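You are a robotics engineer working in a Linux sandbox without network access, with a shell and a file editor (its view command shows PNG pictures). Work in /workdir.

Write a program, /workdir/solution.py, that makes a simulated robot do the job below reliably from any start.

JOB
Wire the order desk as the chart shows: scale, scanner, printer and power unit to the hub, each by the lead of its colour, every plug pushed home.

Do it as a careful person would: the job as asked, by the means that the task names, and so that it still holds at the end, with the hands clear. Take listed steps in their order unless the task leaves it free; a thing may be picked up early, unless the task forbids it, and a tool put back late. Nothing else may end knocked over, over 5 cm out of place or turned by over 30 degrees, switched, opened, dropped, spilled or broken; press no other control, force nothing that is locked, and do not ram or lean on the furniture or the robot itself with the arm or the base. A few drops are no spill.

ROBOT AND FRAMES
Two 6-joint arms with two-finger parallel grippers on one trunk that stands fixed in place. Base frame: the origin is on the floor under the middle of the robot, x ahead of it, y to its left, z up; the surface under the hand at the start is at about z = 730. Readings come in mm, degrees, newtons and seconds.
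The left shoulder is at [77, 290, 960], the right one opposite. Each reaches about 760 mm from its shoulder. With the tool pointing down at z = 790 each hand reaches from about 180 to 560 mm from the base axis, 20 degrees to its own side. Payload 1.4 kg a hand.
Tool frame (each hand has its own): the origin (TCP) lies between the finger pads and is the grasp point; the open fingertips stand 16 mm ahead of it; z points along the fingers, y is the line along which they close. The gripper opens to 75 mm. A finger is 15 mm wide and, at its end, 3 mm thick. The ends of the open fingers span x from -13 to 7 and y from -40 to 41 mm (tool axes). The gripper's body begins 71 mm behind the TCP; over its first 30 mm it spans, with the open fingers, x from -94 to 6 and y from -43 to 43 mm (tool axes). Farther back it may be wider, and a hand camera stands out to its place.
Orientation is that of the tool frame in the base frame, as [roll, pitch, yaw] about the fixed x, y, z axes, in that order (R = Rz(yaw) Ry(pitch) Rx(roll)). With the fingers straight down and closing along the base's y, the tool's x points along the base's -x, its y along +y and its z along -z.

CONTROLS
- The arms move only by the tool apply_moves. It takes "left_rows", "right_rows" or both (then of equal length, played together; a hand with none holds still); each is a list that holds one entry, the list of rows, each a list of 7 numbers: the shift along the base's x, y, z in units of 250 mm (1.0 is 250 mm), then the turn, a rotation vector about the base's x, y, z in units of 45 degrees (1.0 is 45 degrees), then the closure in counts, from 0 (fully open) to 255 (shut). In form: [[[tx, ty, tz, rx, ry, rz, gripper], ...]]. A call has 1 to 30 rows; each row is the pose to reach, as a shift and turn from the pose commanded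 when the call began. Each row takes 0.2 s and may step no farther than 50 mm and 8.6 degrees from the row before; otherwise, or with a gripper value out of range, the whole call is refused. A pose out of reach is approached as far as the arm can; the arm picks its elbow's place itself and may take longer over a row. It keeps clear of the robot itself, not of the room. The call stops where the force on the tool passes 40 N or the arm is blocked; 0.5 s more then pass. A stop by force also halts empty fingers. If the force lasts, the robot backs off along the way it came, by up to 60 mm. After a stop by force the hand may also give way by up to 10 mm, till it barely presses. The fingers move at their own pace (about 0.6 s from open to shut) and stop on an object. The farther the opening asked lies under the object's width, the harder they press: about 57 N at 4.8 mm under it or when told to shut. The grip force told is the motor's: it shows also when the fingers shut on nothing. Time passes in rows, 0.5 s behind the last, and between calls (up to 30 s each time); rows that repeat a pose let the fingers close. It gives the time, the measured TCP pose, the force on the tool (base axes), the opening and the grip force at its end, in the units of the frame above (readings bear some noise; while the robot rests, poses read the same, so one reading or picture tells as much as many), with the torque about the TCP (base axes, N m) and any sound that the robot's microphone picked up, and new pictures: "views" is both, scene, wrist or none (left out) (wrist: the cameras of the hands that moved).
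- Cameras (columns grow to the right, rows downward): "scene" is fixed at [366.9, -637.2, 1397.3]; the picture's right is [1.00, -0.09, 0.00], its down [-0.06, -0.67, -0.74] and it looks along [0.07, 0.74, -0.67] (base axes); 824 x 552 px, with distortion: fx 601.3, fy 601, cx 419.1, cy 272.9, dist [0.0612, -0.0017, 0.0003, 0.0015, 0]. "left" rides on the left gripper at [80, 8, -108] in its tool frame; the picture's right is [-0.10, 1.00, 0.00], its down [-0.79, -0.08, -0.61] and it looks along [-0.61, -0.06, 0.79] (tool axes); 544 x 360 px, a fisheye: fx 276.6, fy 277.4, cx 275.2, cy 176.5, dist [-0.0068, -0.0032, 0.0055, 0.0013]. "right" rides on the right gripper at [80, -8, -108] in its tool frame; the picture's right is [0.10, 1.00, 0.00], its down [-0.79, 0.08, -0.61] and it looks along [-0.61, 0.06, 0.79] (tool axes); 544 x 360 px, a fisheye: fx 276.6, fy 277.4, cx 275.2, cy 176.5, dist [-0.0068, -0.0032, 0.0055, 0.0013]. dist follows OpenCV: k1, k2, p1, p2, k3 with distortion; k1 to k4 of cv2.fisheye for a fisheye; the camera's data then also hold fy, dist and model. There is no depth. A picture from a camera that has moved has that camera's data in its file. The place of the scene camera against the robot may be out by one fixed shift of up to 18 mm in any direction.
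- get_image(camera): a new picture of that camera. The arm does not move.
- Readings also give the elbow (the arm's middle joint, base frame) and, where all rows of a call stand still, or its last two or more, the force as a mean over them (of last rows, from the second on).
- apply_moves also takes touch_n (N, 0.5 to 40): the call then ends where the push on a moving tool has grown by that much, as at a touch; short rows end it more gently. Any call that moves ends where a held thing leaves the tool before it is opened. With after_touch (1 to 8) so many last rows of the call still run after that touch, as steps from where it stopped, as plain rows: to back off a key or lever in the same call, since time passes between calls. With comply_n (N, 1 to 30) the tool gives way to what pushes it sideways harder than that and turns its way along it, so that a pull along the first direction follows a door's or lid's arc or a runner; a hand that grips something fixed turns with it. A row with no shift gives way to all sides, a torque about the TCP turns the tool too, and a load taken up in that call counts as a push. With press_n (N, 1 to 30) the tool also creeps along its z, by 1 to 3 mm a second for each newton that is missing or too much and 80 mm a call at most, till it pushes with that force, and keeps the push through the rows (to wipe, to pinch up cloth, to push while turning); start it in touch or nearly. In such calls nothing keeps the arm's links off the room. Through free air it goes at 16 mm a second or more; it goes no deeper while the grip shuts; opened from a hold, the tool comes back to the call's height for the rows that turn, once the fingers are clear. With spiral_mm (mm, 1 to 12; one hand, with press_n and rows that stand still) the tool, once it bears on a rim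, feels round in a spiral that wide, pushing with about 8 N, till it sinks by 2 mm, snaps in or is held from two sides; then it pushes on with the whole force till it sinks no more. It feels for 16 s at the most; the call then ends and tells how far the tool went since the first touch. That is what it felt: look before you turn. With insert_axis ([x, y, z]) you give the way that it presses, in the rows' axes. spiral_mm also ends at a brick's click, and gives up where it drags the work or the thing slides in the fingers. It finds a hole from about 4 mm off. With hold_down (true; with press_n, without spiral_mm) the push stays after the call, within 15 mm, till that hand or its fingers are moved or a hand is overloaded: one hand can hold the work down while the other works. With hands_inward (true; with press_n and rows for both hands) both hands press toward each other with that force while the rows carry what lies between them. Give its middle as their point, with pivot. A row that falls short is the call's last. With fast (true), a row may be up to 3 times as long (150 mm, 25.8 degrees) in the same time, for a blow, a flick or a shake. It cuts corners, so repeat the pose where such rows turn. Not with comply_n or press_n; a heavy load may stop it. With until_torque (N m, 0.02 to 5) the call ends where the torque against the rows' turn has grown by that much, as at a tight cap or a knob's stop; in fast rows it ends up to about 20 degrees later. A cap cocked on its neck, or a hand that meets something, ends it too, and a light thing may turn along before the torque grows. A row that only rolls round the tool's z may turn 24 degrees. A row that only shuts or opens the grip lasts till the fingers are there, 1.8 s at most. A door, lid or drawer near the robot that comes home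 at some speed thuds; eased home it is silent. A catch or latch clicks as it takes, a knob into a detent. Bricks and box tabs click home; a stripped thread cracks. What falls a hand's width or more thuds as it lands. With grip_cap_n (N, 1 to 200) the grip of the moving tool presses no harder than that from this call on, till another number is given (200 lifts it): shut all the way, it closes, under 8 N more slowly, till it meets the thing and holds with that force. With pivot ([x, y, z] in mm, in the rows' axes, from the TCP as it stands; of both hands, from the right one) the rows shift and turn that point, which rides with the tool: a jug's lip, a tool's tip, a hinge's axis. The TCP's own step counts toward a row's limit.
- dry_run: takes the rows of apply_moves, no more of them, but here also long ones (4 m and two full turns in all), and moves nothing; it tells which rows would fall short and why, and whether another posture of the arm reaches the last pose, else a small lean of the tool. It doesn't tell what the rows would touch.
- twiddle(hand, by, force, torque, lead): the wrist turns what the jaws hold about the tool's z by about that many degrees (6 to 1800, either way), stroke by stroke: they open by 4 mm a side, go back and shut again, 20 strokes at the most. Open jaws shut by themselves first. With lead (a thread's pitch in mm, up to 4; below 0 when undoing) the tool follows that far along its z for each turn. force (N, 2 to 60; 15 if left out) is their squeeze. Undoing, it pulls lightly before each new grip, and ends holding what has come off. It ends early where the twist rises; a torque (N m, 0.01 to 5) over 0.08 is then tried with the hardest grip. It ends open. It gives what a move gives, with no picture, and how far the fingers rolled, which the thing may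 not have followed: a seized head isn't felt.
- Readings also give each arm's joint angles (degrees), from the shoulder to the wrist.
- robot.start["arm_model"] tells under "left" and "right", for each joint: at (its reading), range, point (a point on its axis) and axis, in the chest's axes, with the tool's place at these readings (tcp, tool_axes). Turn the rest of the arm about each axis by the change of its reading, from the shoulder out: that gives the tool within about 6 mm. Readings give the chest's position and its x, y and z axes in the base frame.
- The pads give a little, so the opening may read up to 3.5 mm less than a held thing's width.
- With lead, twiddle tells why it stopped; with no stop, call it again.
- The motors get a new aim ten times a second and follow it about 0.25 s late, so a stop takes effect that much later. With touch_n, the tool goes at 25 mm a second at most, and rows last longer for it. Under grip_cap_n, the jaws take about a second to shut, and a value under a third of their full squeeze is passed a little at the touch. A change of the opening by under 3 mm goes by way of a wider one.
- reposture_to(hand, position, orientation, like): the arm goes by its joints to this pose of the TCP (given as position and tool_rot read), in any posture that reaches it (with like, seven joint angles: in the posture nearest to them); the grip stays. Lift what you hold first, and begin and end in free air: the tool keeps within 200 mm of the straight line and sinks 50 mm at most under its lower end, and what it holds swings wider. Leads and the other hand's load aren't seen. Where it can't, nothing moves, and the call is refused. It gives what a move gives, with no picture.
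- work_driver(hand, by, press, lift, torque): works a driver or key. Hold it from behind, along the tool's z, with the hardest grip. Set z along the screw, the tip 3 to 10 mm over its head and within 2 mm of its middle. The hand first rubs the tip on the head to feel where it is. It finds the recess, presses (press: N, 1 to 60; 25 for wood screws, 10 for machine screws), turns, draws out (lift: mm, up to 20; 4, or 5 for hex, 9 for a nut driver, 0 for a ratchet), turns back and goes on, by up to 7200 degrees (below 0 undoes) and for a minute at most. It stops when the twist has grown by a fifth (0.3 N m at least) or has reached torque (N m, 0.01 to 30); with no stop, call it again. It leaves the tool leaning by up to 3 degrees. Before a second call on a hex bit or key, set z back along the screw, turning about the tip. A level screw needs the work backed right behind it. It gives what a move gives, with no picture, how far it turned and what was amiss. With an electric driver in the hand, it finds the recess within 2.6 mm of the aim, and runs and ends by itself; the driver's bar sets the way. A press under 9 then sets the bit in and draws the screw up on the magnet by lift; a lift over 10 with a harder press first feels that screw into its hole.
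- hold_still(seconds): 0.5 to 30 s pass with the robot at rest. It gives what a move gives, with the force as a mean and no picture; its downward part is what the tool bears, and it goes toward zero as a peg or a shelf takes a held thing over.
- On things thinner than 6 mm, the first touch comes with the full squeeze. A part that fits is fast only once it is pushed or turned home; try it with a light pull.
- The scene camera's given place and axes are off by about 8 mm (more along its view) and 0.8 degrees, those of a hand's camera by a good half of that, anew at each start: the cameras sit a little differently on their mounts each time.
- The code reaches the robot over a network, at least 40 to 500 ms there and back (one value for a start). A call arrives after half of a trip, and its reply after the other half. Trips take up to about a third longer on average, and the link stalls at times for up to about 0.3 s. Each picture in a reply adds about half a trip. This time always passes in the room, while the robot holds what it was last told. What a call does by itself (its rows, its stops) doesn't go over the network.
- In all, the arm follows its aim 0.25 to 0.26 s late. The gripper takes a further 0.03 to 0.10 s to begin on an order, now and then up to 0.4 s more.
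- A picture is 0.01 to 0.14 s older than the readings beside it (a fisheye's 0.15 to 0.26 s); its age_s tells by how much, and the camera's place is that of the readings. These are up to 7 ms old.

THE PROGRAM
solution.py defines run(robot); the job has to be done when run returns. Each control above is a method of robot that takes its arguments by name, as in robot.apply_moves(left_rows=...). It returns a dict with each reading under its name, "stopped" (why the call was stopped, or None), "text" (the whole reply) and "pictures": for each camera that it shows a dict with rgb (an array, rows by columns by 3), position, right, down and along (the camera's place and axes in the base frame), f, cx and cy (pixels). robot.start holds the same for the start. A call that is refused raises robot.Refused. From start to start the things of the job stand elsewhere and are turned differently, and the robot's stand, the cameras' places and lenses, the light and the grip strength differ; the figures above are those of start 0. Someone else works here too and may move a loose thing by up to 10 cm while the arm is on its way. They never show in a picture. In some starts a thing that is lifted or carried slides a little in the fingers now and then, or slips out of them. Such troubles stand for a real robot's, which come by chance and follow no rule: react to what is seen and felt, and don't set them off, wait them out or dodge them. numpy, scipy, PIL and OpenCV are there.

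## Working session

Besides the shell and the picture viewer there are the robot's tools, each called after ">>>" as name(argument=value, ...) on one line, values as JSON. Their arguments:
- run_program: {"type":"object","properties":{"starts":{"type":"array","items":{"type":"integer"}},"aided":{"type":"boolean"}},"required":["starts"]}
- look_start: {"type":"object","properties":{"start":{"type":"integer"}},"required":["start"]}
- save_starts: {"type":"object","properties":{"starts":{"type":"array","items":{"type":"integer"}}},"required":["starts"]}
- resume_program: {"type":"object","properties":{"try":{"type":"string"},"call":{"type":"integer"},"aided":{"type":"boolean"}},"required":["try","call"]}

Start 0 reads:
time_s: 0.0
left_position: [303.0, 141.6, 974.7]
left_tool_rot: [179.9, 0.2, 179.8]
left_contact_force: [0.1, -0.3, -1.0]
left_moment: [0.01, -0.03, -0.03]
left_finger_gap: 75.1
left_grip_force: 0.1
left_joint angles: [29.0, 12.0, 0.0, 92.5, 75.4, 90.2, 28.8]
left_elbow: [126.0, 264.1, 1218.0]
right_position: [311.7, -117.0, 974.6]
right_tool_rot: [179.7, 0.0, -179.8]
right_contact_force: [-0.5, 0.0, 0.2]
right_moment: [-0.01, 0.02, 0.01]
right_finger_gap: 75.1
right_grip_force: 0.0
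right_joint angles: [31.6, 16.5, 0.0, 86.8, 76.5, 89.7, 31.4]
right_elbow: [141.0, -249.9, 1213.1]
chest position: [-0.0, 0.0, 960.1]
chest axes: [[1.0, -0.0004, 0.0], [0.0004, 1.0, 0.0], [0.0, 0.0, 1.0]]
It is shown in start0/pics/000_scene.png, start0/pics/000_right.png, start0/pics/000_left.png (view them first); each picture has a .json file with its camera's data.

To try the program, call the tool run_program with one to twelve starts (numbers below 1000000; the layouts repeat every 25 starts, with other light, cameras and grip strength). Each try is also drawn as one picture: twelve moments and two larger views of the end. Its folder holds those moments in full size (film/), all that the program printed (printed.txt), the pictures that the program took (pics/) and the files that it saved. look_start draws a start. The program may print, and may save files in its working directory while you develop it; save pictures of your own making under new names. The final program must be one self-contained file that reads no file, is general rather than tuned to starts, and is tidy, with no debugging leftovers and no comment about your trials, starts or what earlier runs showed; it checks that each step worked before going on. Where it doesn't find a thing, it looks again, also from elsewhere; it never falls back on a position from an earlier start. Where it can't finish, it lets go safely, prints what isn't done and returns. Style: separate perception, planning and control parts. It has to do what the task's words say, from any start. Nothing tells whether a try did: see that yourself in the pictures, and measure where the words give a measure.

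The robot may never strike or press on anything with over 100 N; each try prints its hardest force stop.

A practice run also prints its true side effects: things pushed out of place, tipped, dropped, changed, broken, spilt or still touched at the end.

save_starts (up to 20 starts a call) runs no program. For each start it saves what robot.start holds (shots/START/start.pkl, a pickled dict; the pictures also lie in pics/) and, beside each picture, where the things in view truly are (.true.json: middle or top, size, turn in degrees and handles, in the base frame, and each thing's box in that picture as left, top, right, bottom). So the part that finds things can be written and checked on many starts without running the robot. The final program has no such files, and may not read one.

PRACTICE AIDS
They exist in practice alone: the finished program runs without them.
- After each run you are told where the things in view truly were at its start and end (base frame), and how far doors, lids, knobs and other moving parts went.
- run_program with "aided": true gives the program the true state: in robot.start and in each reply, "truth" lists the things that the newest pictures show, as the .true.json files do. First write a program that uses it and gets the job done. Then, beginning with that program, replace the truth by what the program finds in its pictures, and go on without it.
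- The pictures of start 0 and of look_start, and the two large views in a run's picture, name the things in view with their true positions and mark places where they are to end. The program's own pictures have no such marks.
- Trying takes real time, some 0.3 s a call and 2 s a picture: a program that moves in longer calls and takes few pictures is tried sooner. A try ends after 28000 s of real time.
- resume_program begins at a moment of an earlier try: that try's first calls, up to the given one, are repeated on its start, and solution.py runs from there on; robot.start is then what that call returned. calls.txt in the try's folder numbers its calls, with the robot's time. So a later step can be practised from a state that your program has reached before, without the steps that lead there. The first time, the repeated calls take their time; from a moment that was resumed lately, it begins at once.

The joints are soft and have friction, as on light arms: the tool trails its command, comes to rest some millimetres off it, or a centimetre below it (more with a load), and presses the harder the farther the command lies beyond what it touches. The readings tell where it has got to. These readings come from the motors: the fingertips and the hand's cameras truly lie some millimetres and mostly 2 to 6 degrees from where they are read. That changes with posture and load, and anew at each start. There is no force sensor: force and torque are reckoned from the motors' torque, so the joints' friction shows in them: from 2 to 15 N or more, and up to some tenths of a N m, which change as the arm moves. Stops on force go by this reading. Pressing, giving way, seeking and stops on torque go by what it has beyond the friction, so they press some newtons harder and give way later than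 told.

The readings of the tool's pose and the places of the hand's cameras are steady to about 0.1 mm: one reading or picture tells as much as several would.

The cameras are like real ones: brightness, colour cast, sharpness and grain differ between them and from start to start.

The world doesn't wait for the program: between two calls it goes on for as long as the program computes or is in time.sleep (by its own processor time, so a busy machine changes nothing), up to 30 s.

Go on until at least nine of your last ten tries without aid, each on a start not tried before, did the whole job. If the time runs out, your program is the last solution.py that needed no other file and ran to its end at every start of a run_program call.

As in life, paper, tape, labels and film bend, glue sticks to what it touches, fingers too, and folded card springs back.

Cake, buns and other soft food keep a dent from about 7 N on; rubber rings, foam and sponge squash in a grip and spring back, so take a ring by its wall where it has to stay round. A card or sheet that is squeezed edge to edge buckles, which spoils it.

```bash
cd /workdir; ls -laR . | head -50; nproc; free -g; python3 -c "import numpy, scipy, cv2, PIL; print(numpy.__version__, scipy.__version__, cv2.__version__, PIL.__version__)"; python3 --version
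```

```text
.:
total 16
drwxr-xr-x  4 agent agent 4096 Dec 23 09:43 .
drwxr-xr-x 22 root  root  4096 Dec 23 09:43 ..
drwxr-xr-x  2 agent agent 4096 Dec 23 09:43 pics
drwxr-xr-x  3 agent agent 4096 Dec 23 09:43 start0

./pics:
total 8
drwxr-xr-x 2 agent agent 4096 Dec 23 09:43 .
drwxr-xr-x 4 agent agent 4096 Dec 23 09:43 ..

./start0:
total 12
drwxr-xr-x 3 agent agent 4096 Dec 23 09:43 .
drwxr-xr-x 4 agent agent 4096 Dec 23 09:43 ..
drwxr-xr-x 2 agent agent 4096 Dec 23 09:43 pics

./start0/pics:
total 1080
drwxr-xr-x 2 agent agent   4096 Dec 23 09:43 .
drwxr-xr-x 3 agent agent   4096 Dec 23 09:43 ..
-rw-r--r-- 1 agent agent    272 Jan  1  1970 000_left.json
-rw-r--r-- 1 agent agent 242088 Jan  1  1970 000_left.png
-rw-r--r-- 1 agent agent    272 Jan  1  1970 000_right.json
-rw-r--r-- 1 agent agent 280293 Jan  1  1970 000_right.png
-rw-r--r-- 1 agent agent    273 Jan  1  1970 000_scene.json
-rw-r--r-- 1 agent agent 554605 Jan  1  1970 000_scene.png
2
               total        used        free      shared  buff/cache   available
Mem:               3           0           3           0           0           3
Swap:              0           0           0
2.3.5 1.16.1 4.12.0 12.3.0
Python 3.13.15
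```

View /workdir/start0/pics/000_scene.png

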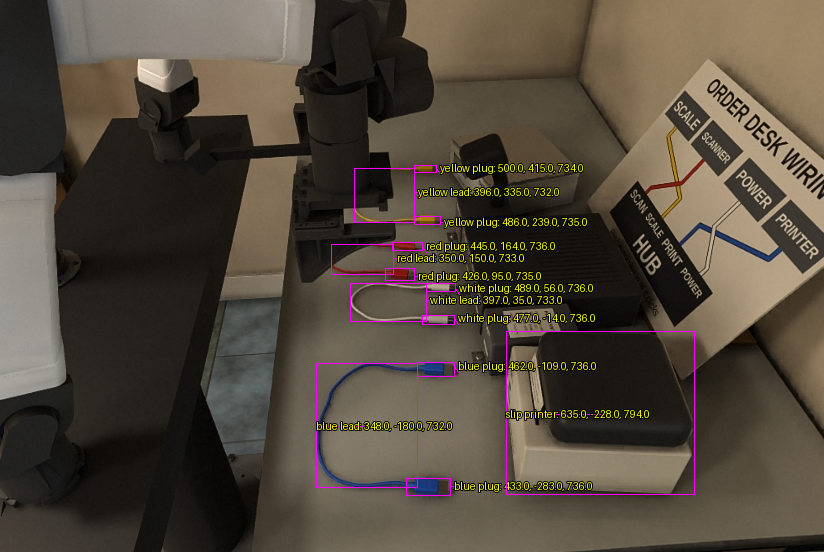

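View /workdir/start0/pics/000_right.png

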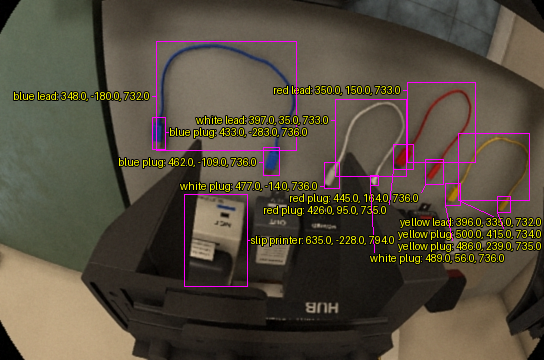

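View /workdir/start0/pics/000_left.png

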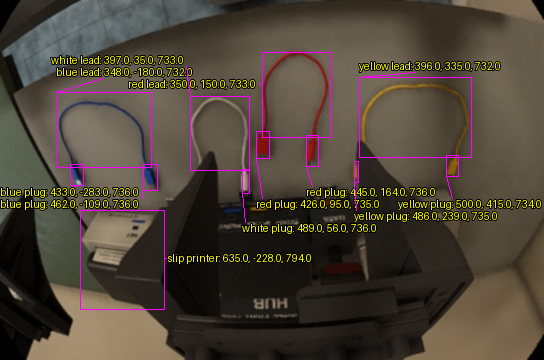

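>>> save_starts(starts=[0,1,2,3,4,5,6,7,8,9,10,11,12,13,14,15,16,17,18,19])

```text
shots/0: start.pkl, pics/000_scene.true.json, pics/000_right.true.json, pics/000_left.true.json
shots/1: start.pkl, pics/000_scene.true.json, pics/000_right.true.json, pics/000_left.true.json
shots/2: start.pkl, pics/000_scene.true.json, pics/000_right.true.json, pics/000_left.true.json
shots/3: start.pkl, pics/000_scene.true.json, pics/000_right.true.json, pics/000_left.true.json
shots/4: start.pkl, pics/000_scene.true.json, pics/000_right.true.json, pics/000_left.true.json
shots/5: start.pkl, pics/000_scene.true.json, pics/000_right.true.json, pics/000_left.true.json
shots/6: start.pkl, pics/000_scene.true.json, pics/000_right.true.json, pics/000_left.true.json
shots/7: start.pkl, pics/000_scene.true.json, pics/000_right.true.json, pics/000_left.true.json
shots/8: start.pkl, pics/000_scene.true.json, pics/000_right.true.json, pics/000_left.true.json
shots/9: start.pkl, pics/000_scene.true.json, pics/000_right.true.json, pics/000_left.true.json
shots/10: start.pkl, pics/000_scene.true.json, pics/000_right.true.json, pics/000_left.true.json
shots/11: start.pkl, pics/000_scene.true.json, pics/000_right.true.json, pics/000_left.true.json
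shots/12: start.pkl, pics/000_scene.true.json, pics/000_right.true.json, pics/000_left.true.json
shots/13: start.pkl, pics/000_scene.true.json, pics/000_right.true.json, pics/000_left.true.json
shots/14: start.pkl, pics/000_scene.true.json, pics/000_right.true.json, pics/000_left.true.json
shots/15: start.pkl, pics/000_scene.true.json, pics/000_right.true.json, pics/000_left.true.json
shots/16: start.pkl, pics/000_scene.true.json, pics/000_right.true.json, pics/000_left.true.json
shots/17: start.pkl, pics/000_scene.true.json, pics/000_right.true.json, pics/000_left.true.json
shots/18: start.pkl, pics/000_scene.true.json, pics/000_right.true.json, pics/000_left.true.json
shots/19: start.pkl, pics/000_scene.true.json, pics/000_right.true.json, pics/000_left.true.json
```

```bash
cd /workdir; cat start0/pics/*.json; echo; ls -R shots | head -30
```

```text
{"position": [223.3, 149.0, 1081.9], "right": [0.1004, 0.995, 0.0039], "down": [0.784, -0.0815, 0.6154], "along": [0.6126, -0.0587, -0.7882], "f": 276.6, "cx": 275.2, "cy": 176.5, "fy": 277.4, "dist": [-0.0068, -0.0032, 0.0055, 0.0013], "model": "fisheye", "age_s": 0.227}{"position": [232.0, -126.2, 1081.7], "right": [-0.1015, 0.9948, 0.0072], "down": [0.7864, 0.0759, 0.6131], "along": [0.6093, 0.0679, -0.79], "f": 276.6, "cx": 275.2, "cy": 176.5, "fy": 277.4, "dist": [-0.0068, -0.0032, 0.0055, 0.0013], "model": "fisheye", "age_s": 0.165}{"position": [366.9, -637.2, 1397.3], "right": [0.9956, -0.0941, 0.0], "down": [-0.0629, -0.6654, -0.7438], "along": [0.07, 0.7406, -0.6683], "f": 601.3, "cx": 419.1, "cy": 272.9, "fy": 601.0, "dist": [0.0612, -0.0017, 0.0003, 0.0015, 0], "model": "radial", "age_s": 0.027}
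shots:
0
1
10
11
12
13
14
15
16
17
18
19
2
3
4
5
6
7
8
9

shots/0:
pics
start.pkl

shots/0/pics:
000_left.json
000_left.png
000_left.true.json
```

>>> save_starts(starts=[20,21,22,23,24])

```text
shots/20: start.pkl, pics/000_scene.true.json, pics/000_right.true.json, pics/000_left.true.json
shots/21: start.pkl, pics/000_scene.true.json, pics/000_right.true.json, pics/000_left.true.json
shots/22: start.pkl, pics/000_scene.true.json, pics/000_right.true.json, pics/000_left.true.json
shots/23: start.pkl, pics/000_scene.true.json, pics/000_right.true.json, pics/000_left.true.json
shots/24: start.pkl, pics/000_scene.true.json, pics/000_right.true.json, pics/000_left.true.json
```

```bash
cd /workdir; cat shots/0/pics/000_scene.true.json; echo; python3 -c "
import pickle
s=pickle.load(open('shots/0/start.pkl','rb'))
for k,v in s.items():
    if k=='pictures':
        for c,p in v.items(): print(c,{a:(b.shape if hasattr(b,'shape') and b.ndim>1 else b) for a,b in p.items()})
    else: print(k,repr(v))
"
```

```text
{"time_s": 0.0, "things": [{"name": "red lead", "centre": [350.0, 150.0, 733.0], "corners": [[405.0, 100.0, 735.0], [422.0, 170.0, 736.0], [317.0, 184.0, 732.0], [304.0, 140.0, 732.0]], "top_z": 736.0, "box": [331, 244, 393, 274]}, {"name": "red plug", "centre": [445.0, 164.0, 736.0], "size": [12.0, 12.0, 52.0], "yaw": -104.0, "tilt": 90, "foot_top_z": [730.0, 742.0], "box": [392, 242, 422, 250]}, {"name": "red plug", "centre": [426.0, 95.0, 735.0], "size": [17.0, 10.0, 47.0], "yaw": -103.0, "tilt": 90, "foot_top_z": [730.0, 740.0], "box": [385, 268, 414, 280]}, {"name": "yellow lead", "centre": [396.0, 335.0, 732.0], "corners": [[465.0, 241.0, 735.0], [480.0, 416.0, 734.0], [376.0, 406.0, 732.0], [366.0, 264.0, 732.0]], "top_z": 735.0, "box": [354, 168, 414, 222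]}, {"name": "yellow plug", "centre": [500.0, 415.0, 734.0], "size": [14.0, 9.0, 44.0], "yaw": -95.0, "tilt": 90, "foot_top_z": [730.0, 739.0], "box": [414, 165, 436, 172]}, {"name": "yellow plug", "centre": [486.0, 239.0, 735.0], "size": [17.0, 10.0, 47.0], "yaw": -95.0, "tilt": 90, "foot_top_z": [730.0, 740.0], "box": [414, 216, 440, 224]}, {"name": "blue lead", "centre": [348.0, -180.0, 732.0], "corners": [[410.0, -279.0, 736.0], [438.0, -106.0, 736.0], [346.0, -100.0, 732.0], [316.0, -253.0, 732.0]], "top_z": 736.0, "box": [316, 363, 417, 487]}, {"name": "blue plug", "centre": [433.0, -283.0, 736.0], "size": [15.0, 12.0, 51.0], "yaw": -99.0, "tilt": 90, "foot_top_z": [730.0, 742.0], "box": [406, 478, 450, 495]}, {"name": "blue plug", "centre": [462.0, -109.0, 736.0], "size": [15.0, 12.0, 51.0], "yaw": -99.0, "tilt": 90, "foot_top_z": [730.0, 742.0], "box": [417, 362, 454, 376]}, {"name": "white lead", "centre": [397.0, 35.0, 733.0], "corners": [[456.0, -11.0, 736.0], [467.0, 60.0, 736.0], [365.0, 70.0, 732.0], [352.0, 22.0, 732.0]], "top_z": 736.0, "box": [350, 283, 426, 321]}, {"name": "white plug", "centre": [477.0, -14.0, 736.0], "size": [12.0, 12.0, 48.0], "yaw": -99.0, "tilt": 90, "foot_top_z": [730.0, 742.0], "box": [422, 315, 454, 324]}, {"name": "white plug", "centre": [489.0, 56.0, 736.0], "size": [12.0, 12.0, 48.0], "yaw": -100.0, "tilt": 90, "foot_top_z": [730.0, 742.0], "box": [426, 283, 455, 291]}, {"name": "slip printer", "centre": [635.0, -228.0, 794.0], "size": [150.0, 180.0, 128.0], "yaw": -97.0, "tilt": 0, "foot_top_z": [730.0, 858.0], "box": [506, 331, 694, 494]}]}
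stopped None
text 'time_s: 0.0\nleft_position: [303.0, 141.6, 974.7]\nleft_tool_rot: [179.9, 0.2, 179.8]\nleft_contact_force: [0.1, -0.3, -1.0]\nleft_moment: [0.01, -0.03, -0.03]\nleft_finger_gap: 75.1\nleft_grip_force: 0.1\nleft_joint angles: [29.0, 12.0, 0.0, 92.5, 75.4, 90.2, 28.8]\nleft_elbow: [126.0, 264.1, 1218.0]\nright_position: [311.7, -117.0, 974.6]\nright_tool_rot: [179.7, 0.0, -179.8]\nright_contact_force: [-0.5, 0.0, 0.2]\nright_moment: [-0.01, 0.02, 0.01]\nright_finger_gap: 75.1\nright_grip_force: 0.0\nright_joint angles: [31.6, 16.5, 0.0, 86.8, 76.5, 89.7, 31.4]\nright_elbow: [141.0, -249.9, 1213.1]\nchest position: [-0.0, 0.0, 960.1]\nchest axes: [[1.0, -0.0004, 0.0], [0.0004, 1.0, 0.0], [0.0, 0.0, 1.0]]'
time_s 0.0
left_position [303.0, 141.6, 974.7]
left_tool_rot [179.9, 0.2, 179.8]
left_contact_force [0.1, -0.3, -1.0]
left_moment [0.01, -0.03, -0.03]
left_finger_gap 75.1
left_grip_force 0.1
left_joint angles [29.0, 12.0, 0.0, 92.5, 75.4, 90.2, 28.8]
left_elbow [126.0, 264.1, 1218.0]
right_position [311.7, -117.0, 974.6]
right_tool_rot [179.7, 0.0, -179.8]
right_contact_force [-0.5, 0.0, 0.2]
right_moment [-0.01, 0.02, 0.01]
right_finger_gap 75.1
right_grip_force 0.0
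right_joint angles [31.6, 16.5, 0.0, 86.8, 76.5, 89.7, 31.4]
right_elbow [141.0, -249.9, 1213.1]
chest position [-0.0, 0.0, 960.1]
chest axes [[1.0, -0.0004, 0.0], [0.0004, 1.0, 0.0], [0.0, 0.0, 1.0]]
scene {'position': array([ 366.9, -637.2, 1397.3]), 'right': array([ 0.9956, -0.0941,  0.    ]), 'down': array([-0.0629, -0.6654, -0.7438]), 'along': array([ 0.07  ,  0.7406, -0.6683]), 'f': 601.3, 'cx': 419.1, 'cy': 272.9, 'fy': 601.0, 'dist': array([ 0.0612, -0.0017,  0.0003,  0.0015,  0.    ]), 'model': 'radial', 'age_s': 0.027, 'rgb': (552, 824, 3)}
right {'position': array([ 232. , -126.2, 1081.7]), 'right': array([-0.1015,  0.9948,  0.0072]), 'down': array([0.7864, 0.0759, 0.6131]), 'along': array([ 0.6093,  0.0679, -0.79  ]), 'f': 276.6, 'cx': 275.2, 'cy': 176.5, 'fy': 277.4, 'dist': array([-0.0068, -0.0032,  0.0055,  0.0013]), 'model': 'fisheye', 'age_s': 0.165, 'rgb': (360, 544, 3)}
left {'position': array([ 223.3,  149. , 1081.9]), 'right': array([0.1004, 0.995 , 0.0039]), 'down': array([ 0.784 , -0.0815,  0.6154]), 'along': array([ 0.6126, -0.0587, -0.7882]), 'f': 276.6, 'cx': 275.2, 'cy': 176.5, 'fy': 277.4, 'dist': array([-0.0068, -0.0032,  0.0055,  0.0013]), 'model': 'fisheye', 'age_s': 0.227, 'rgb': (360, 544, 3)}
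arm_model {'left': {'at': [29.01, 11.99, 0.0, 92.49, 75.39, 90.23, 28.83], 'range': [[-148.0, 173.0], [-88.0, 118.0], [0.0, 0.0], [2.0, 175.0], [-88.0, 88.0], [2.0, 178.0], [-118.0, 118.0]], 'point': [[60.0, 300.0, -40.9], [77.5, 290.3, 0.0], [77.5, 290.3, 0.0], [125.4, 263.7, 258.2], [346.0, 141.4, 255.1], [380.7, 122.1, 181.2], [346.3, 141.4, 145.8]], 'axis': [[0.0, 0.0, -1.0], [0.485, 0.8745, 0.0], [0.0, 0.0, 0.0], [0.485, 0.8745, 0.0], [0.485, 0.8745, 0.0], [0.8745, -0.485, 0.0023], [-0.004, -0.0025, 1.0]], 'slides': [False, False, False, False, False, False, False], 'tcp': [302.8, 141.8, 14.6], 'tool_axes': [[-1.0, 0.0031, -0.004], [0.0031, 1.0, 0.0025], [0.004, 0.0025, -1.0]]}, 'right': {'at': [31.64, 16.54, 0.0, 86.81, 76.49, 89.69, 31.42], 'range': [[-148.0, 173.0], [-88.0, 118.0], [0.0, 0.0], [2.0, 175.0], [-88.0, 88.0], [2.0, 178.0], [-118.0, 118.0]], 'point': [[60.0, -300.0, -40.9], [77.0, -289.5, 0.0], [77.0, -289.5, 0.0], [141.0, -250.1, 253.1], [355.7, -117.8, 254.9], [389.6, -97.0, 181.0], [355.9, -117.5, 145.6]], 'axis': [[0.0, 0.0, 1.0], [-0.5246, 0.8514, 0.0], [0.0, 0.0, 0.0], [-0.5246, 0.8514, 0.0], [-0.5246, 0.8514, 0.0], [-0.8514, -0.5246, -0.0029], [-0.0004, 0.0061, -1.0]], 'slides': [False, False, False, False, False, False, False], 'tcp': [311.9, -116.8, 14.6], 'tool_axes': [[-1.0, -0.0039, 0.0004], [-0.0039, 1.0, 0.0061], [-0.0004, 0.0061, -1.0]]}}
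```

View /workdir/shots/0/pics/000_scene.png

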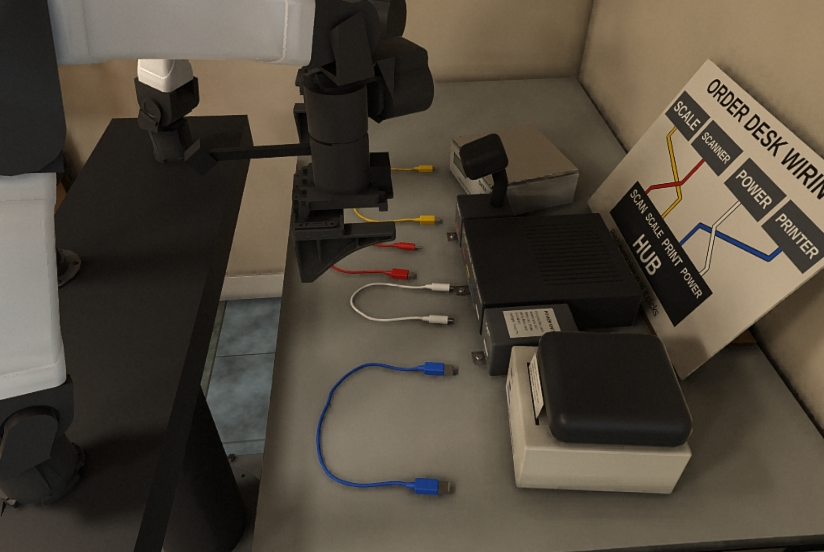

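```bash
cd /workdir; mkdir -p v; python3 -c "
from PIL import Image
for g in range(3):
    M=Image.new('RGB',(3*600,3*460))
    for i in range(9):
        s=g*9+i
        if s>24: break
        im=Image.open(f'shots/{s}/pics/000_scene.png').crop((224,92,824,552))
        M.paste(im,((i%3)*600,(i//3)*460))
    M.save(f'v/m{g}.png')
"
```

```text
(no output)
```

View /workdir/v/m0.png

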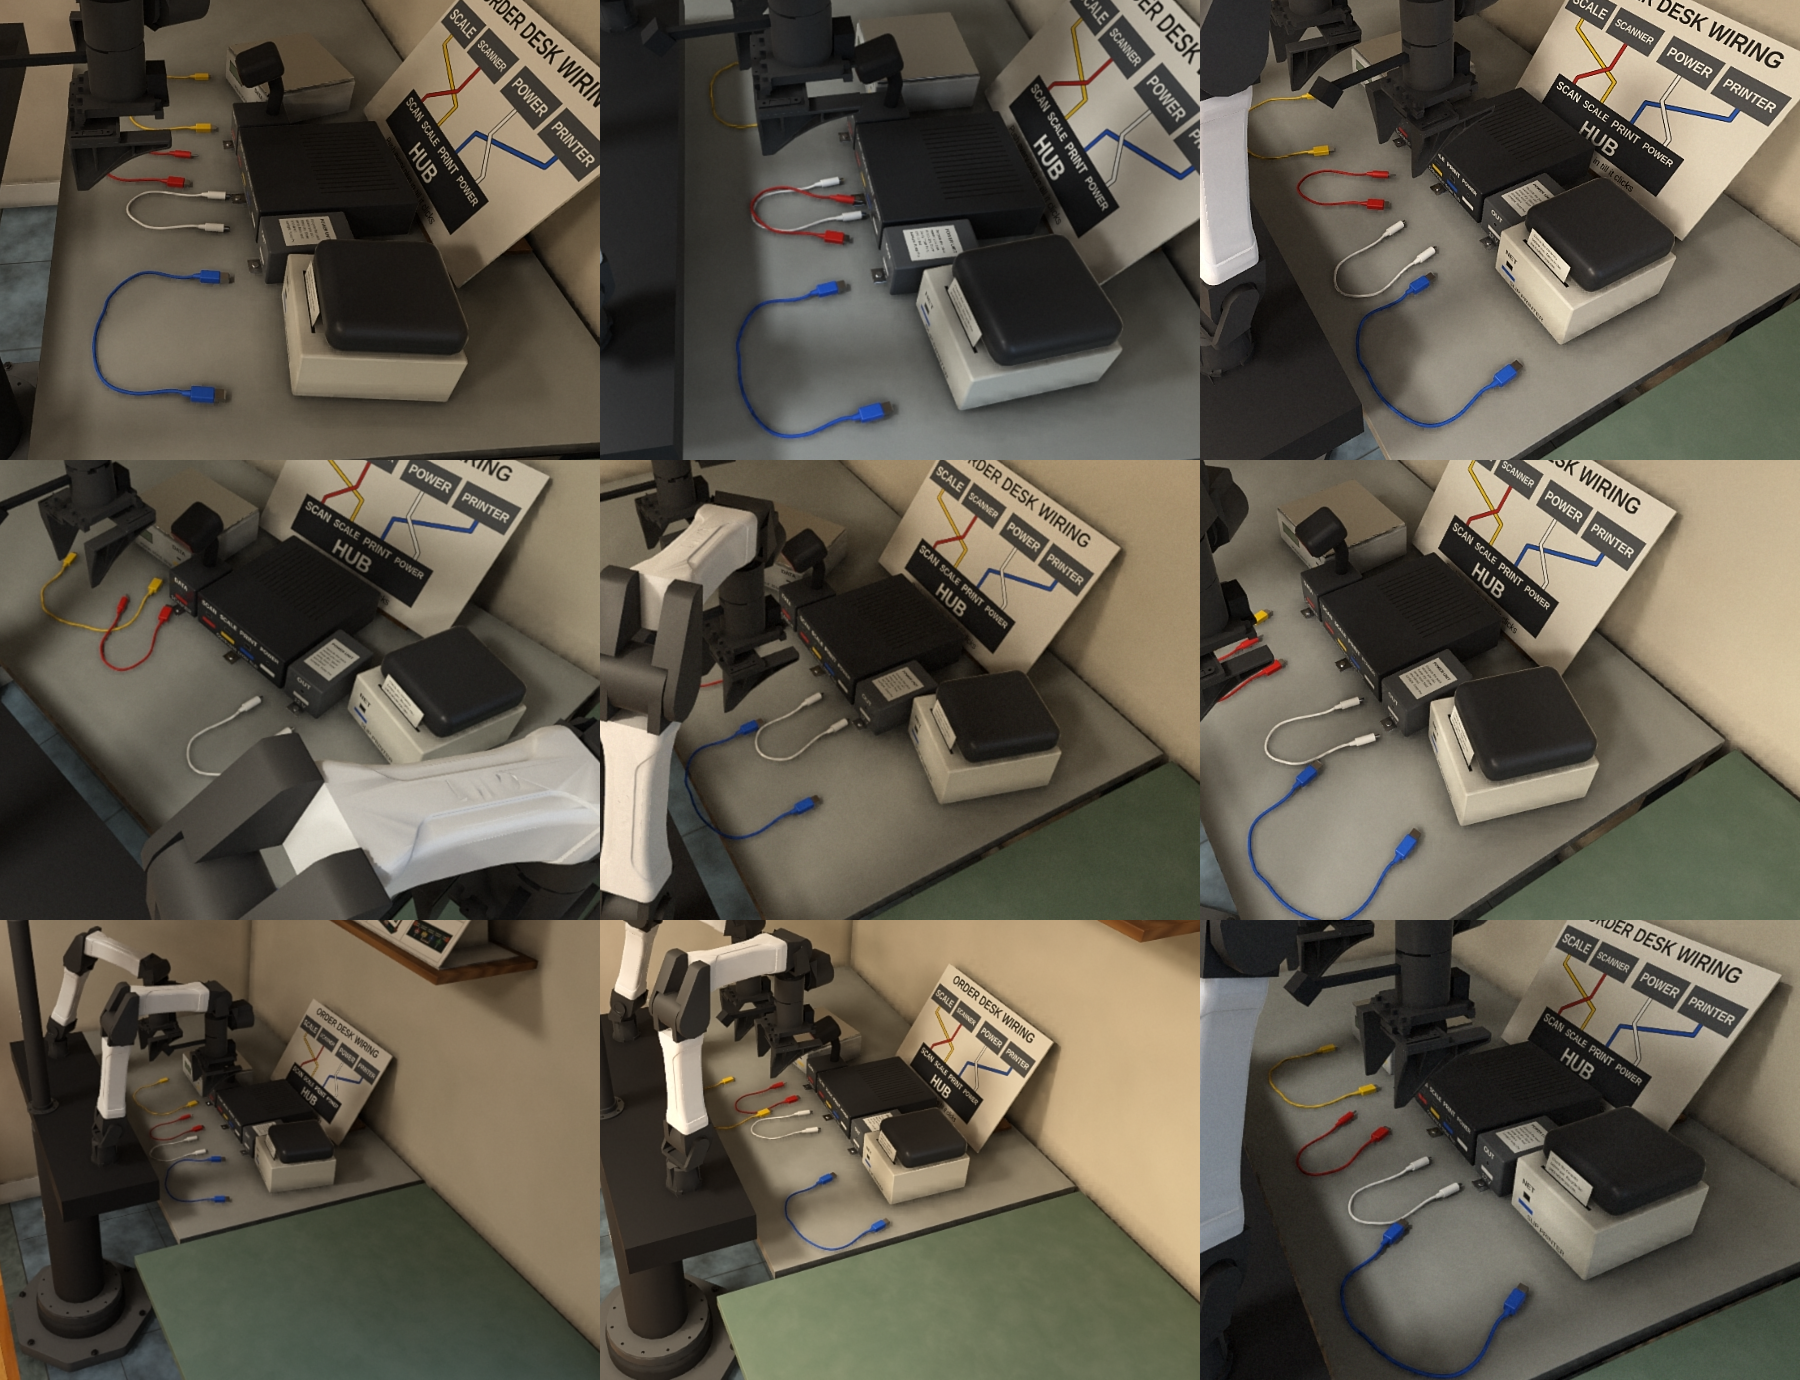

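View /workdir/v/m1.png

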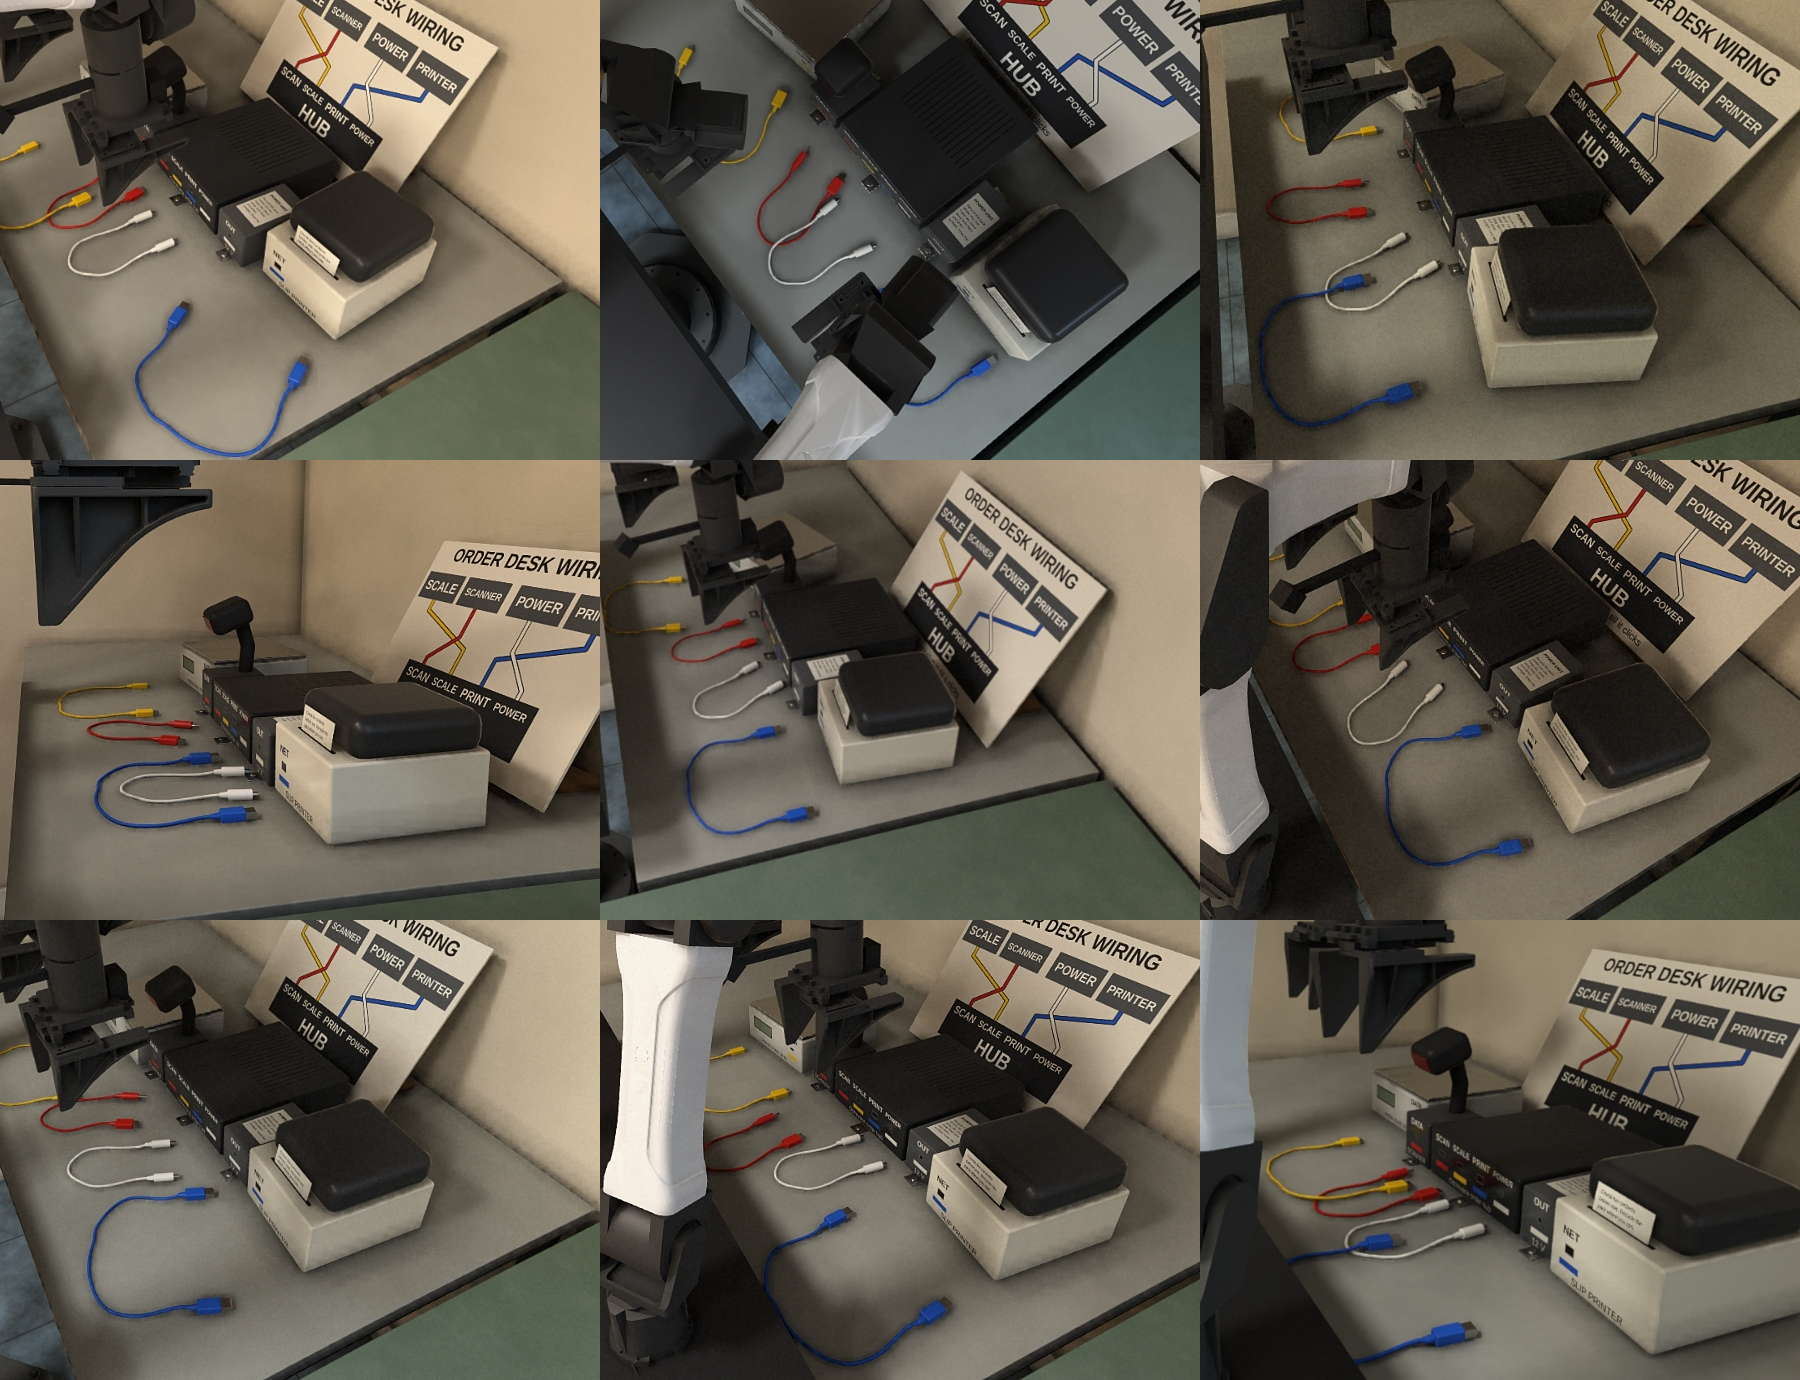

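```bash
cd /workdir; python3 -c "
import json,pickle
for s in range(25):
    T={}
    for c in ['scene','left','right']:
        for t in json.load(open(f'shots/{s}/pics/000_{c}.true.json'))['things']:
            T[(t['name'],tuple(t['centre']))]=t
    st=pickle.load(open(f'shots/{s}/start.pkl','rb'))
    print('--',s,st['left_position'],st['right_position'],st['chest position'],st['pictures']['scene']['position'],st['pictures']['left']['f'],st['pictures']['right']['f'],st['pictures']['left']['rgb'].shape,st['pictures']['left']['model'])
    print('   '+'; '.join(f\"{k[0][:3]} {int(t['centre'][0])},{int(t['centre'][1])},{int(t['centre'][2])} w{int(t['size'][0])} y{int(t['yaw'])+90} t{t['tilt']}\" for k,t in sorted(T.items()) if 'size' in t))
"
```

```text
-- 0 [303.0, 141.6, 974.7] [311.7, -117.0, 974.6] [-0.0, 0.0, 960.1] [ 366.9 -637.2 1397.3] 276.6 276.6 (360, 544, 3) fisheye
   blu 433,-283,736 w15 y-9 t90; blu 462,-109,736 w15 y-9 t90; red 426,95,735 w17 y-13 t90; red 445,164,736 w12 y-14 t90; sli 635,-228,794 w150 y-7 t0; whi 477,-14,736 w12 y-9 t90; whi 489,56,736 w12 y-10 t90; yel 486,239,735 w17 y-5 t90; yel 500,415,734 w14 y-5 t90
-- 1 [268.8, 49.9, 975.5] [285.9, -171.2, 1029.8] [-0.1, 0.1, 960.1] [ 255.4 -673.  1478.5] 276.6 276.6 (360, 544, 3) fisheye
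   blu 352,-207,736 w15 y8 t90; blu 378,-381,736 w15 y8 t90; pos 576,231,768 w190 y-1 t0; red 374,-120,735 w17 y-17 t90; red 405,-50,736 w12 y-19 t90; sli 563,-307,794 w150 y6 t0; whi 384,-12,736 w12 y7 t90; whi 407,-84,736 w12 y3 t90; yel 341,141,735 w17 y-1 t90; yel 342,317,734 w14 y-1 t90
-- 2 [274.0, 11.7, 975.8] [326.2, -221.6, 974.9] [0.1, -0.1, 960.1] [  75.4 -693.4 1443.9] 276.6 276.6 (360, 544, 3) fisheye
   blu 341,-259,736 w15 y7 t90; blu 363,-434,736 w15 y7 t90; pos 591,190,768 w190 y1 t0; red 361,-82,735 w17 y-35 t90; red 404,-24,736 w12 y-35 t90; sli 545,-360,794 w150 y-1 t0; whi 363,-146,736 w12 y12 t90; whi 377,-216,736 w12 y12 t90; yel 338,87,735 w17 y-19 t90; yel 396,254,734 w14 y-19 t90
-- 3 [330.7, 213.5, 974.3] [293.5, -411.8, 971.7] [0.1, -0.0, 959.9] [-8.0000e-01 -3.9190e+02  1.5915e+03] 276.6 276.6 (360, 544, 3) fisheye
   blu 439,-96,736 w15 y3 t90; blu 450,-272,736 w15 y3 t90; pos 675,377,768 w190 y3 t0; red 461,312,736 w12 y36 t87; red 501,244,735 w17 y31 t90; whi 473,-63,736 w12 y-5 t90; whi 480,9,736 w12 y-5 t90; yel 457,470,734 w14 y25 t90; yel 534,312,735 w17 y26 t90
-- 4 [306.5, 247.5, 974.3] [268.8, -43.7, 975.3] [0.0, -0.1, 960.0] [  32.6 -694.9 1704.5] 276.6 276.6 (360, 544, 3) fisheye
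   blu 358,36,736 w15 y3 t90; blu 366,-140,736 w15 y3 t90; pos 622,407,768 w190 y29 t0; red 408,140,735 w17 y-18 t90; red 432,208,736 w12 y-18 t90; sli 657,-185,794 w150 y-16 t0; whi 482,41,736 w12 y8 t90; whi 492,-30,736 w12 y8 t90; yel 442,455,734 w14 y3 t90; yel 452,279,735 w17 y3 t90
-- 5 [303.3, 253.4, 975.0] [270.3, -33.2, 974.8] [0.0, 0.0, 960.0] [ 262.6 -505.  1481. ] 276.6 276.6 (360, 544, 3) fisheye
   blu 384,-59,736 w15 y17 t90; blu 448,-218,736 w15 y22 t90; pos 671,379,768 w190 y3 t0; red 412,224,736 w12 y8 t90; red 420,152,735 w17 y8 t90; sli 631,-186,794 w150 y-17 t0; whi 481,-49,736 w12 y-12 t90; whi 494,22,736 w12 y-10 t90; yel 394,438,734 w14 y17 t90; yel 447,271,735 w17 y17 t90
-- 6 [272.5, 22.2, 975.4] [326.9, -276.1, 1011.7] [-0.1, 0.0, 960.0] [ -236.8 -1801.7  1973.9] 276.6 276.6 (360, 544, 3) fisheye
   blu 333,-416,736 w15 y-18 t90; blu 388,-249,736 w15 y-18 t90; pos 558,176,768 w190 y0 t0; red 381,-14,736 w12 y10 t90; red 391,-85,735 w17 y10 t90; sli 567,-372,794 w150 y-8 t0; whi 357,-202,736 w12 y0 t90; whi 357,-130,736 w12 y0 t90; yel 383,223,734 w14 y13 t90; yel 425,52,735 w17 y14 t90
-- 7 [268.9, 50.2, 975.3] [275.2, -189.6, 1022.7] [-0.0, 0.1, 959.8] [ -127.8 -1383.3  1822.8] 276.6 276.6 (360, 544, 3) fisheye
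   blu 380,-263,736 w15 y15 t90; blu 424,-433,736 w15 y15 t90; pos 563,253,768 w190 y12 t0; red 406,119,736 w12 y9 t90; red 416,48,735 w17 y9 t90; sli 568,-311,794 w150 y-2 t0; whi 414,-89,736 w12 y-6 t90; whi 422,-18,736 w12 y-6 t90; yel 288,189,734 w14 y13 t90; yel 330,18,735 w17 y13 t90
-- 8 [299.6, 147.7, 1004.6] [311.1, -119.4, 974.8] [0.2, 0.2, 959.9] [  90.  -637.5 1320.8] 276.6 276.6 (360, 544, 3) fisheye
   blu 321,-129,736 w15 y29 t90; blu 407,-283,736 w15 y29 t90; pos 566,339,768 w190 y2 t0; red 355,141,736 w12 y29 t90; red 388,77,735 w17 y30 t90; sli 587,-212,794 w150 y2 t0; whi 414,-16,736 w12 y10 t90; whi 426,-87,736 w12 y10 t90; yel 402,384,734 w14 y5 t90; yel 419,209,735 w17 y5 t90
-- 9 [318.0, 99.3, 975.2] [339.2, -197.2, 974.6] [0.0, -0.0, 959.7] [ 153.4 -743.1 1463.5] 276.6 276.6 (360, 544, 3) fisheye
   blu 410,-259,736 w15 y31 t90; blu 502,-409,736 w15 y31 t90; pos 595,224,768 w190 y0 t0; red 452,63,736 w12 y12 t90; red 464,-7,735 w17 y12 t90; sli 658,-308,794 w150 y6 t0; whi 453,-61,736 w12 y2 t90; whi 455,-133,736 w12 y2 t90; yel 353,197,734 w14 y9 t90; yel 384,23,736 w17 y9 t88
-- 10 [266.9, 61.9, 975.0] [300.4, -256.2, 974.6] [0.0, -0.1, 960.2] [ 332.4 -183.6 1760.7] 276.6 276.6 (360, 544, 3) fisheye
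   blu 476,-426,736 w15 y-5 t90; blu 492,-250,736 w15 y-5 t90; pos 638,196,768 w190 y9 t0; red 459,2,736 w12 y16 t90; red 475,-68,735 w17 y16 t90; sli 613,-369,794 w150 y-2 t0; whi 445,-178,736 w12 y-15 t90; whi 445,-90,737 w12 y1 t88; yel 414,261,734 w14 y27 t90; yel 494,104,735 w17 y27 t90
-- 11 [313.1, 118.5, 974.9] [292.2, -160.8, 1025.3] [-0.1, -0.0, 960.0] [ 240.4 -679.1 1369.1] 276.6 276.6 (360, 544, 3) fisheye
   blu 333,-131,736 w15 y6 t88; blu 352,-307,736 w15 y6 t90; pos 592,306,768 w190 y16 t0; red 366,6,735 w17 y-6 t90; red 375,78,736 w12 y-6 t90; sli 554,-268,794 w150 y-11 t0; whi 409,-67,736 w12 y23 t90; whi 437,-133,736 w12 y23 t90; yel 418,395,734 w14 y4 t90; yel 432,219,735 w17 y4 t90
-- 12 [293.6, 160.6, 974.8] [279.3, -437.3, 1014.5] [0.0, -0.1, 960.2] [ 262.5 -878.4 1070.8] 276.6 276.6 (360, 544, 3) fisheye
   blu 470,-202,736 w15 y-2 t90; blu 475,-26,736 w15 y-2 t90; pos 637,340,768 w190 y6 t0; red 447,58,735 w17 y-27 t90; red 483,121,736 w12 y-27 t90; whi 492,-151,736 w12 y-9 t90; whi 503,-80,736 w12 y-9 t90; yel 433,199,735 w17 y-6 t90; yel 449,374,734 w14 y-6 t90
-- 13 [261.9, 77.1, 1008.3] [340.0, -198.3, 974.7] [-0.1, 0.0, 960.1] [  235.1 -1091.5  1577.1] 276.6 276.6 (360, 544, 3) fisheye
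   blu 417,-248,736 w15 y1 t90; blu 419,-424,736 w15 y1 t90; pos 567,246,768 w190 y20 t0; red 430,66,736 w12 y12 t90; red 443,-5,735 w17 y12 t90; sli 591,-318,794 w150 y-4 t0; whi 429,-78,736 w12 y24 t90; whi 458,-144,736 w12 y24 t90; yel 314,85,735 w17 y-10 t90; yel 343,259,734 w14 y-10 t90
-- 14 [266.0, 57.2, 975.1] [296.7, -151.7, 974.7] [-0.0, 0.1, 960.1] [ 105.9 -573.  1508.8] 276.6 276.6 (360, 544, 3) fisheye
   blu 374,-368,736 w15 y-18 t90; blu 428,-200,736 w15 y-18 t90; pos 557,223,768 w190 y-1 t0; red 385,8,735 w17 y-4 t90; red 392,80,736 w12 y-4 t90; sli 554,-330,794 w150 y-9 t0; whi 390,-46,736 w12 y20 t90; whi 415,-113,736 w12 y20 t90; yel 369,312,734 w14 y7 t90; yel 390,137,735 w17 y7 t90
-- 15 [307.6, 127.4, 974.8] [305.1, -133.3, 974.7] [0.0, -0.0, 959.9] [ 182.9 -673.8 1376.6] 276.6 276.6 (360, 544, 3) fisheye
   blu 399,-319,736 w15 y-22 t90; blu 465,-155,736 w15 y-22 t90; pos 607,272,768 w190 y0 t0; red 432,33,735 w17 y-30 t90; red 470,94,736 w12 y-30 t90; sli 618,-260,794 w150 y-3 t0; whi 438,-105,736 w12 y-21 t90; whi 464,-38,736 w12 y-21 t90; yel 372,145,735 w17 y-17 t90; yel 423,313,734 w14 y-17 t90
-- 16 [259.4, 82.6, 1013.0] [317.5, -103.0, 974.8] [0.0, -0.2, 960.0] [  23.4 -653.3 1327.5] 276.6 276.6 (360, 544, 3) fisheye
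   blu 335,-159,736 w15 y7 t90; blu 357,-334,736 w15 y7 t90; pos 549,296,768 w190 y6 t0; red 350,89,736 w12 y9 t90; red 359,17,735 w17 y9 t90; sli 547,-264,794 w150 y-5 t0; whi 436,-95,736 w12 y-5 t90; whi 442,-23,736 w12 y-5 t90; yel 395,323,734 w14 y2 t90; yel 402,147,735 w17 y2 t90
-- 17 [339.5, 246.8, 974.5] [263.2, -72.7, 999.4] [0.0, -0.1, 960.2] [  18.  -668.9 1130.8] 276.6 276.6 (360, 544, 3) fisheye
   blu 318,-182,736 w15 y-5 t90; blu 333,-7,736 w15 y-5 t88; pos 615,333,768 w190 y1 t0; red 437,152,736 w12 y5 t90; red 441,80,735 w17 y5 t90; sli 558,-205,794 w150 y-3 t0; whi 434,44,736 w12 y4 t90; whi 439,-28,736 w12 y4 t90; yel 415,117,735 w17 y-3 t90; yel 424,293,734 w14 y-3 t90
-- 18 [313.2, 118.0, 975.0] [296.7, -152.7, 974.9] [0.0, 0.2, 959.9] [-286.7 -776.4 1513.3] 276.6 276.6 (360, 544, 3) fisheye
   blu 364,-114,736 w15 y10 t89; blu 393,-289,736 w15 y10 t90; pos 623,238,768 w190 y4 t0; red 462,76,736 w12 y24 t90; red 489,9,735 w17 y24 t90; sli 607,-342,794 w150 y-18 t0; whi 463,-145,736 w12 y-5 t90; whi 470,-74,736 w12 y-5 t90; yel 393,129,735 w17 y-24 t90; yel 464,290,734 w14 y-24 t90
-- 19 [263.3, 67.9, 975.6] [302.6, -142.8, 974.8] [-0.0, -0.0, 960.0] [ 312.6 -615.5 1552.5] 276.6 276.6 (360, 544, 3) fisheye
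   blu 417,-207,736 w15 y5 t90; blu 432,-382,736 w15 y5 t90; pos 557,242,768 w190 y3 t0; red 362,76,736 w12 y12 t90; red 374,6,735 w17 y12 t90; sli 573,-330,794 w150 y-7 t0; whi 448,-148,736 w12 y-3 t90; whi 451,-77,736 w12 y-3 t90; yel 383,314,734 w14 y7 t90; yel 406,140,735 w17 y7 t90
-- 20 [292.6, 410.8, 972.7] [278.7, -183.8, 1030.1] [-0.1, 0.0, 959.9] [ 181.9 -558.2 1578.5] 276.6 276.6 (360, 544, 3) fisheye
   blu 389,-409,736 w15 y-24 t90; blu 460,-248,736 w15 y-24 t90; pos 623,192,768 w190 y9 t0; red 405,-51,735 w17 y-27 t90; red 440,11,736 w12 y-28 t90; whi 400,-128,736 w12 y29 t90; whi 433,-192,737 w12 y27 t87; yel 460,256,734 w14 y2 t90; yel 468,80,735 w17 y2 t90
-- 21 [302.2, 139.6, 974.8] [310.9, -119.3, 974.6] [-0.2, 0.1, 960.0] [ 100.4  691.2 1365.6] 276.6 276.6 (360, 544, 3) fisheye
   blu 371,-98,736 w15 y26 t90; blu 447,-256,736 w15 y26 t90; pos 646,332,768 w190 y5 t0; red 402,131,736 w12 y11 t90; red 413,60,735 w17 y11 t90; sli 626,-204,794 w150 y4 t0; whi 467,-48,736 w12 y-3 t90; whi 470,23,736 w12 y-3 t90; yel 433,362,734 w14 y11 t90; yel 468,190,735 w17 y11 t90
-- 22 [268.2, 55.8, 975.1] [296.5, -154.3, 975.3] [0.1, -0.0, 960.0] [  15.8 -626.9 1392. ] 276.6 276.6 (360, 544, 3) fisheye
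   blu 357,-207,736 w15 y23 t90; blu 427,-369,736 w15 y23 t90; pos 579,231,768 w190 y-4 t0; red 391,-15,735 w17 y-29 t90; red 428,46,736 w12 y-29 t90; sli 573,-329,794 w150 y-7 t0; whi 351,-149,736 w12 y-18 t90; whi 373,-81,736 w12 y-18 t90; yel 339,295,734 w14 y7 t90; yel 363,120,735 w17 y7 t90
-- 23 [298.9, 151.3, 975.0] [263.3, -82.2, 1025.5] [-0.0, -0.0, 959.9] [ 133.7 -927.9 1549. ] 276.6 276.6 (360, 544, 3) fisheye
   blu 390,-275,736 w15 y-6 t90; blu 408,-100,736 w15 y-6 t90; pos 563,340,768 w190 y5 t0; red 339,142,736 w12 y48 t90; red 411,76,735 w17 y35 t90; sli 574,-227,794 w150 y-19 t0; whi 365,-42,736 w12 y-29 t90; whi 409,15,737 w12 y-28 t87; yel 414,393,734 w14 y2 t90; yel 421,217,735 w17 y2 t90
-- 24 [298.2, 257.2, 974.8] [272.5, -23.2, 974.5] [-0.1, -0.0, 960.0] [ 307.1 -563.7 1434.9] 276.6 276.6 (360, 544, 3) fisheye
   blu 410,-246,736 w15 y-13 t90; blu 448,-74,736 w15 y-13 t90; pos 653,367,768 w190 y-12 t0; red 412,142,735 w17 y-3 t90; red 418,213,736 w12 y-3 t90; sli 620,-153,794 w150 y1 t0; whi 466,41,736 w12 y-26 t90; whi 498,105,736 w12 y-26 t90; yel 409,269,735 w17 y-22 t90; yel 474,432,734 w14 y-22 t90
```

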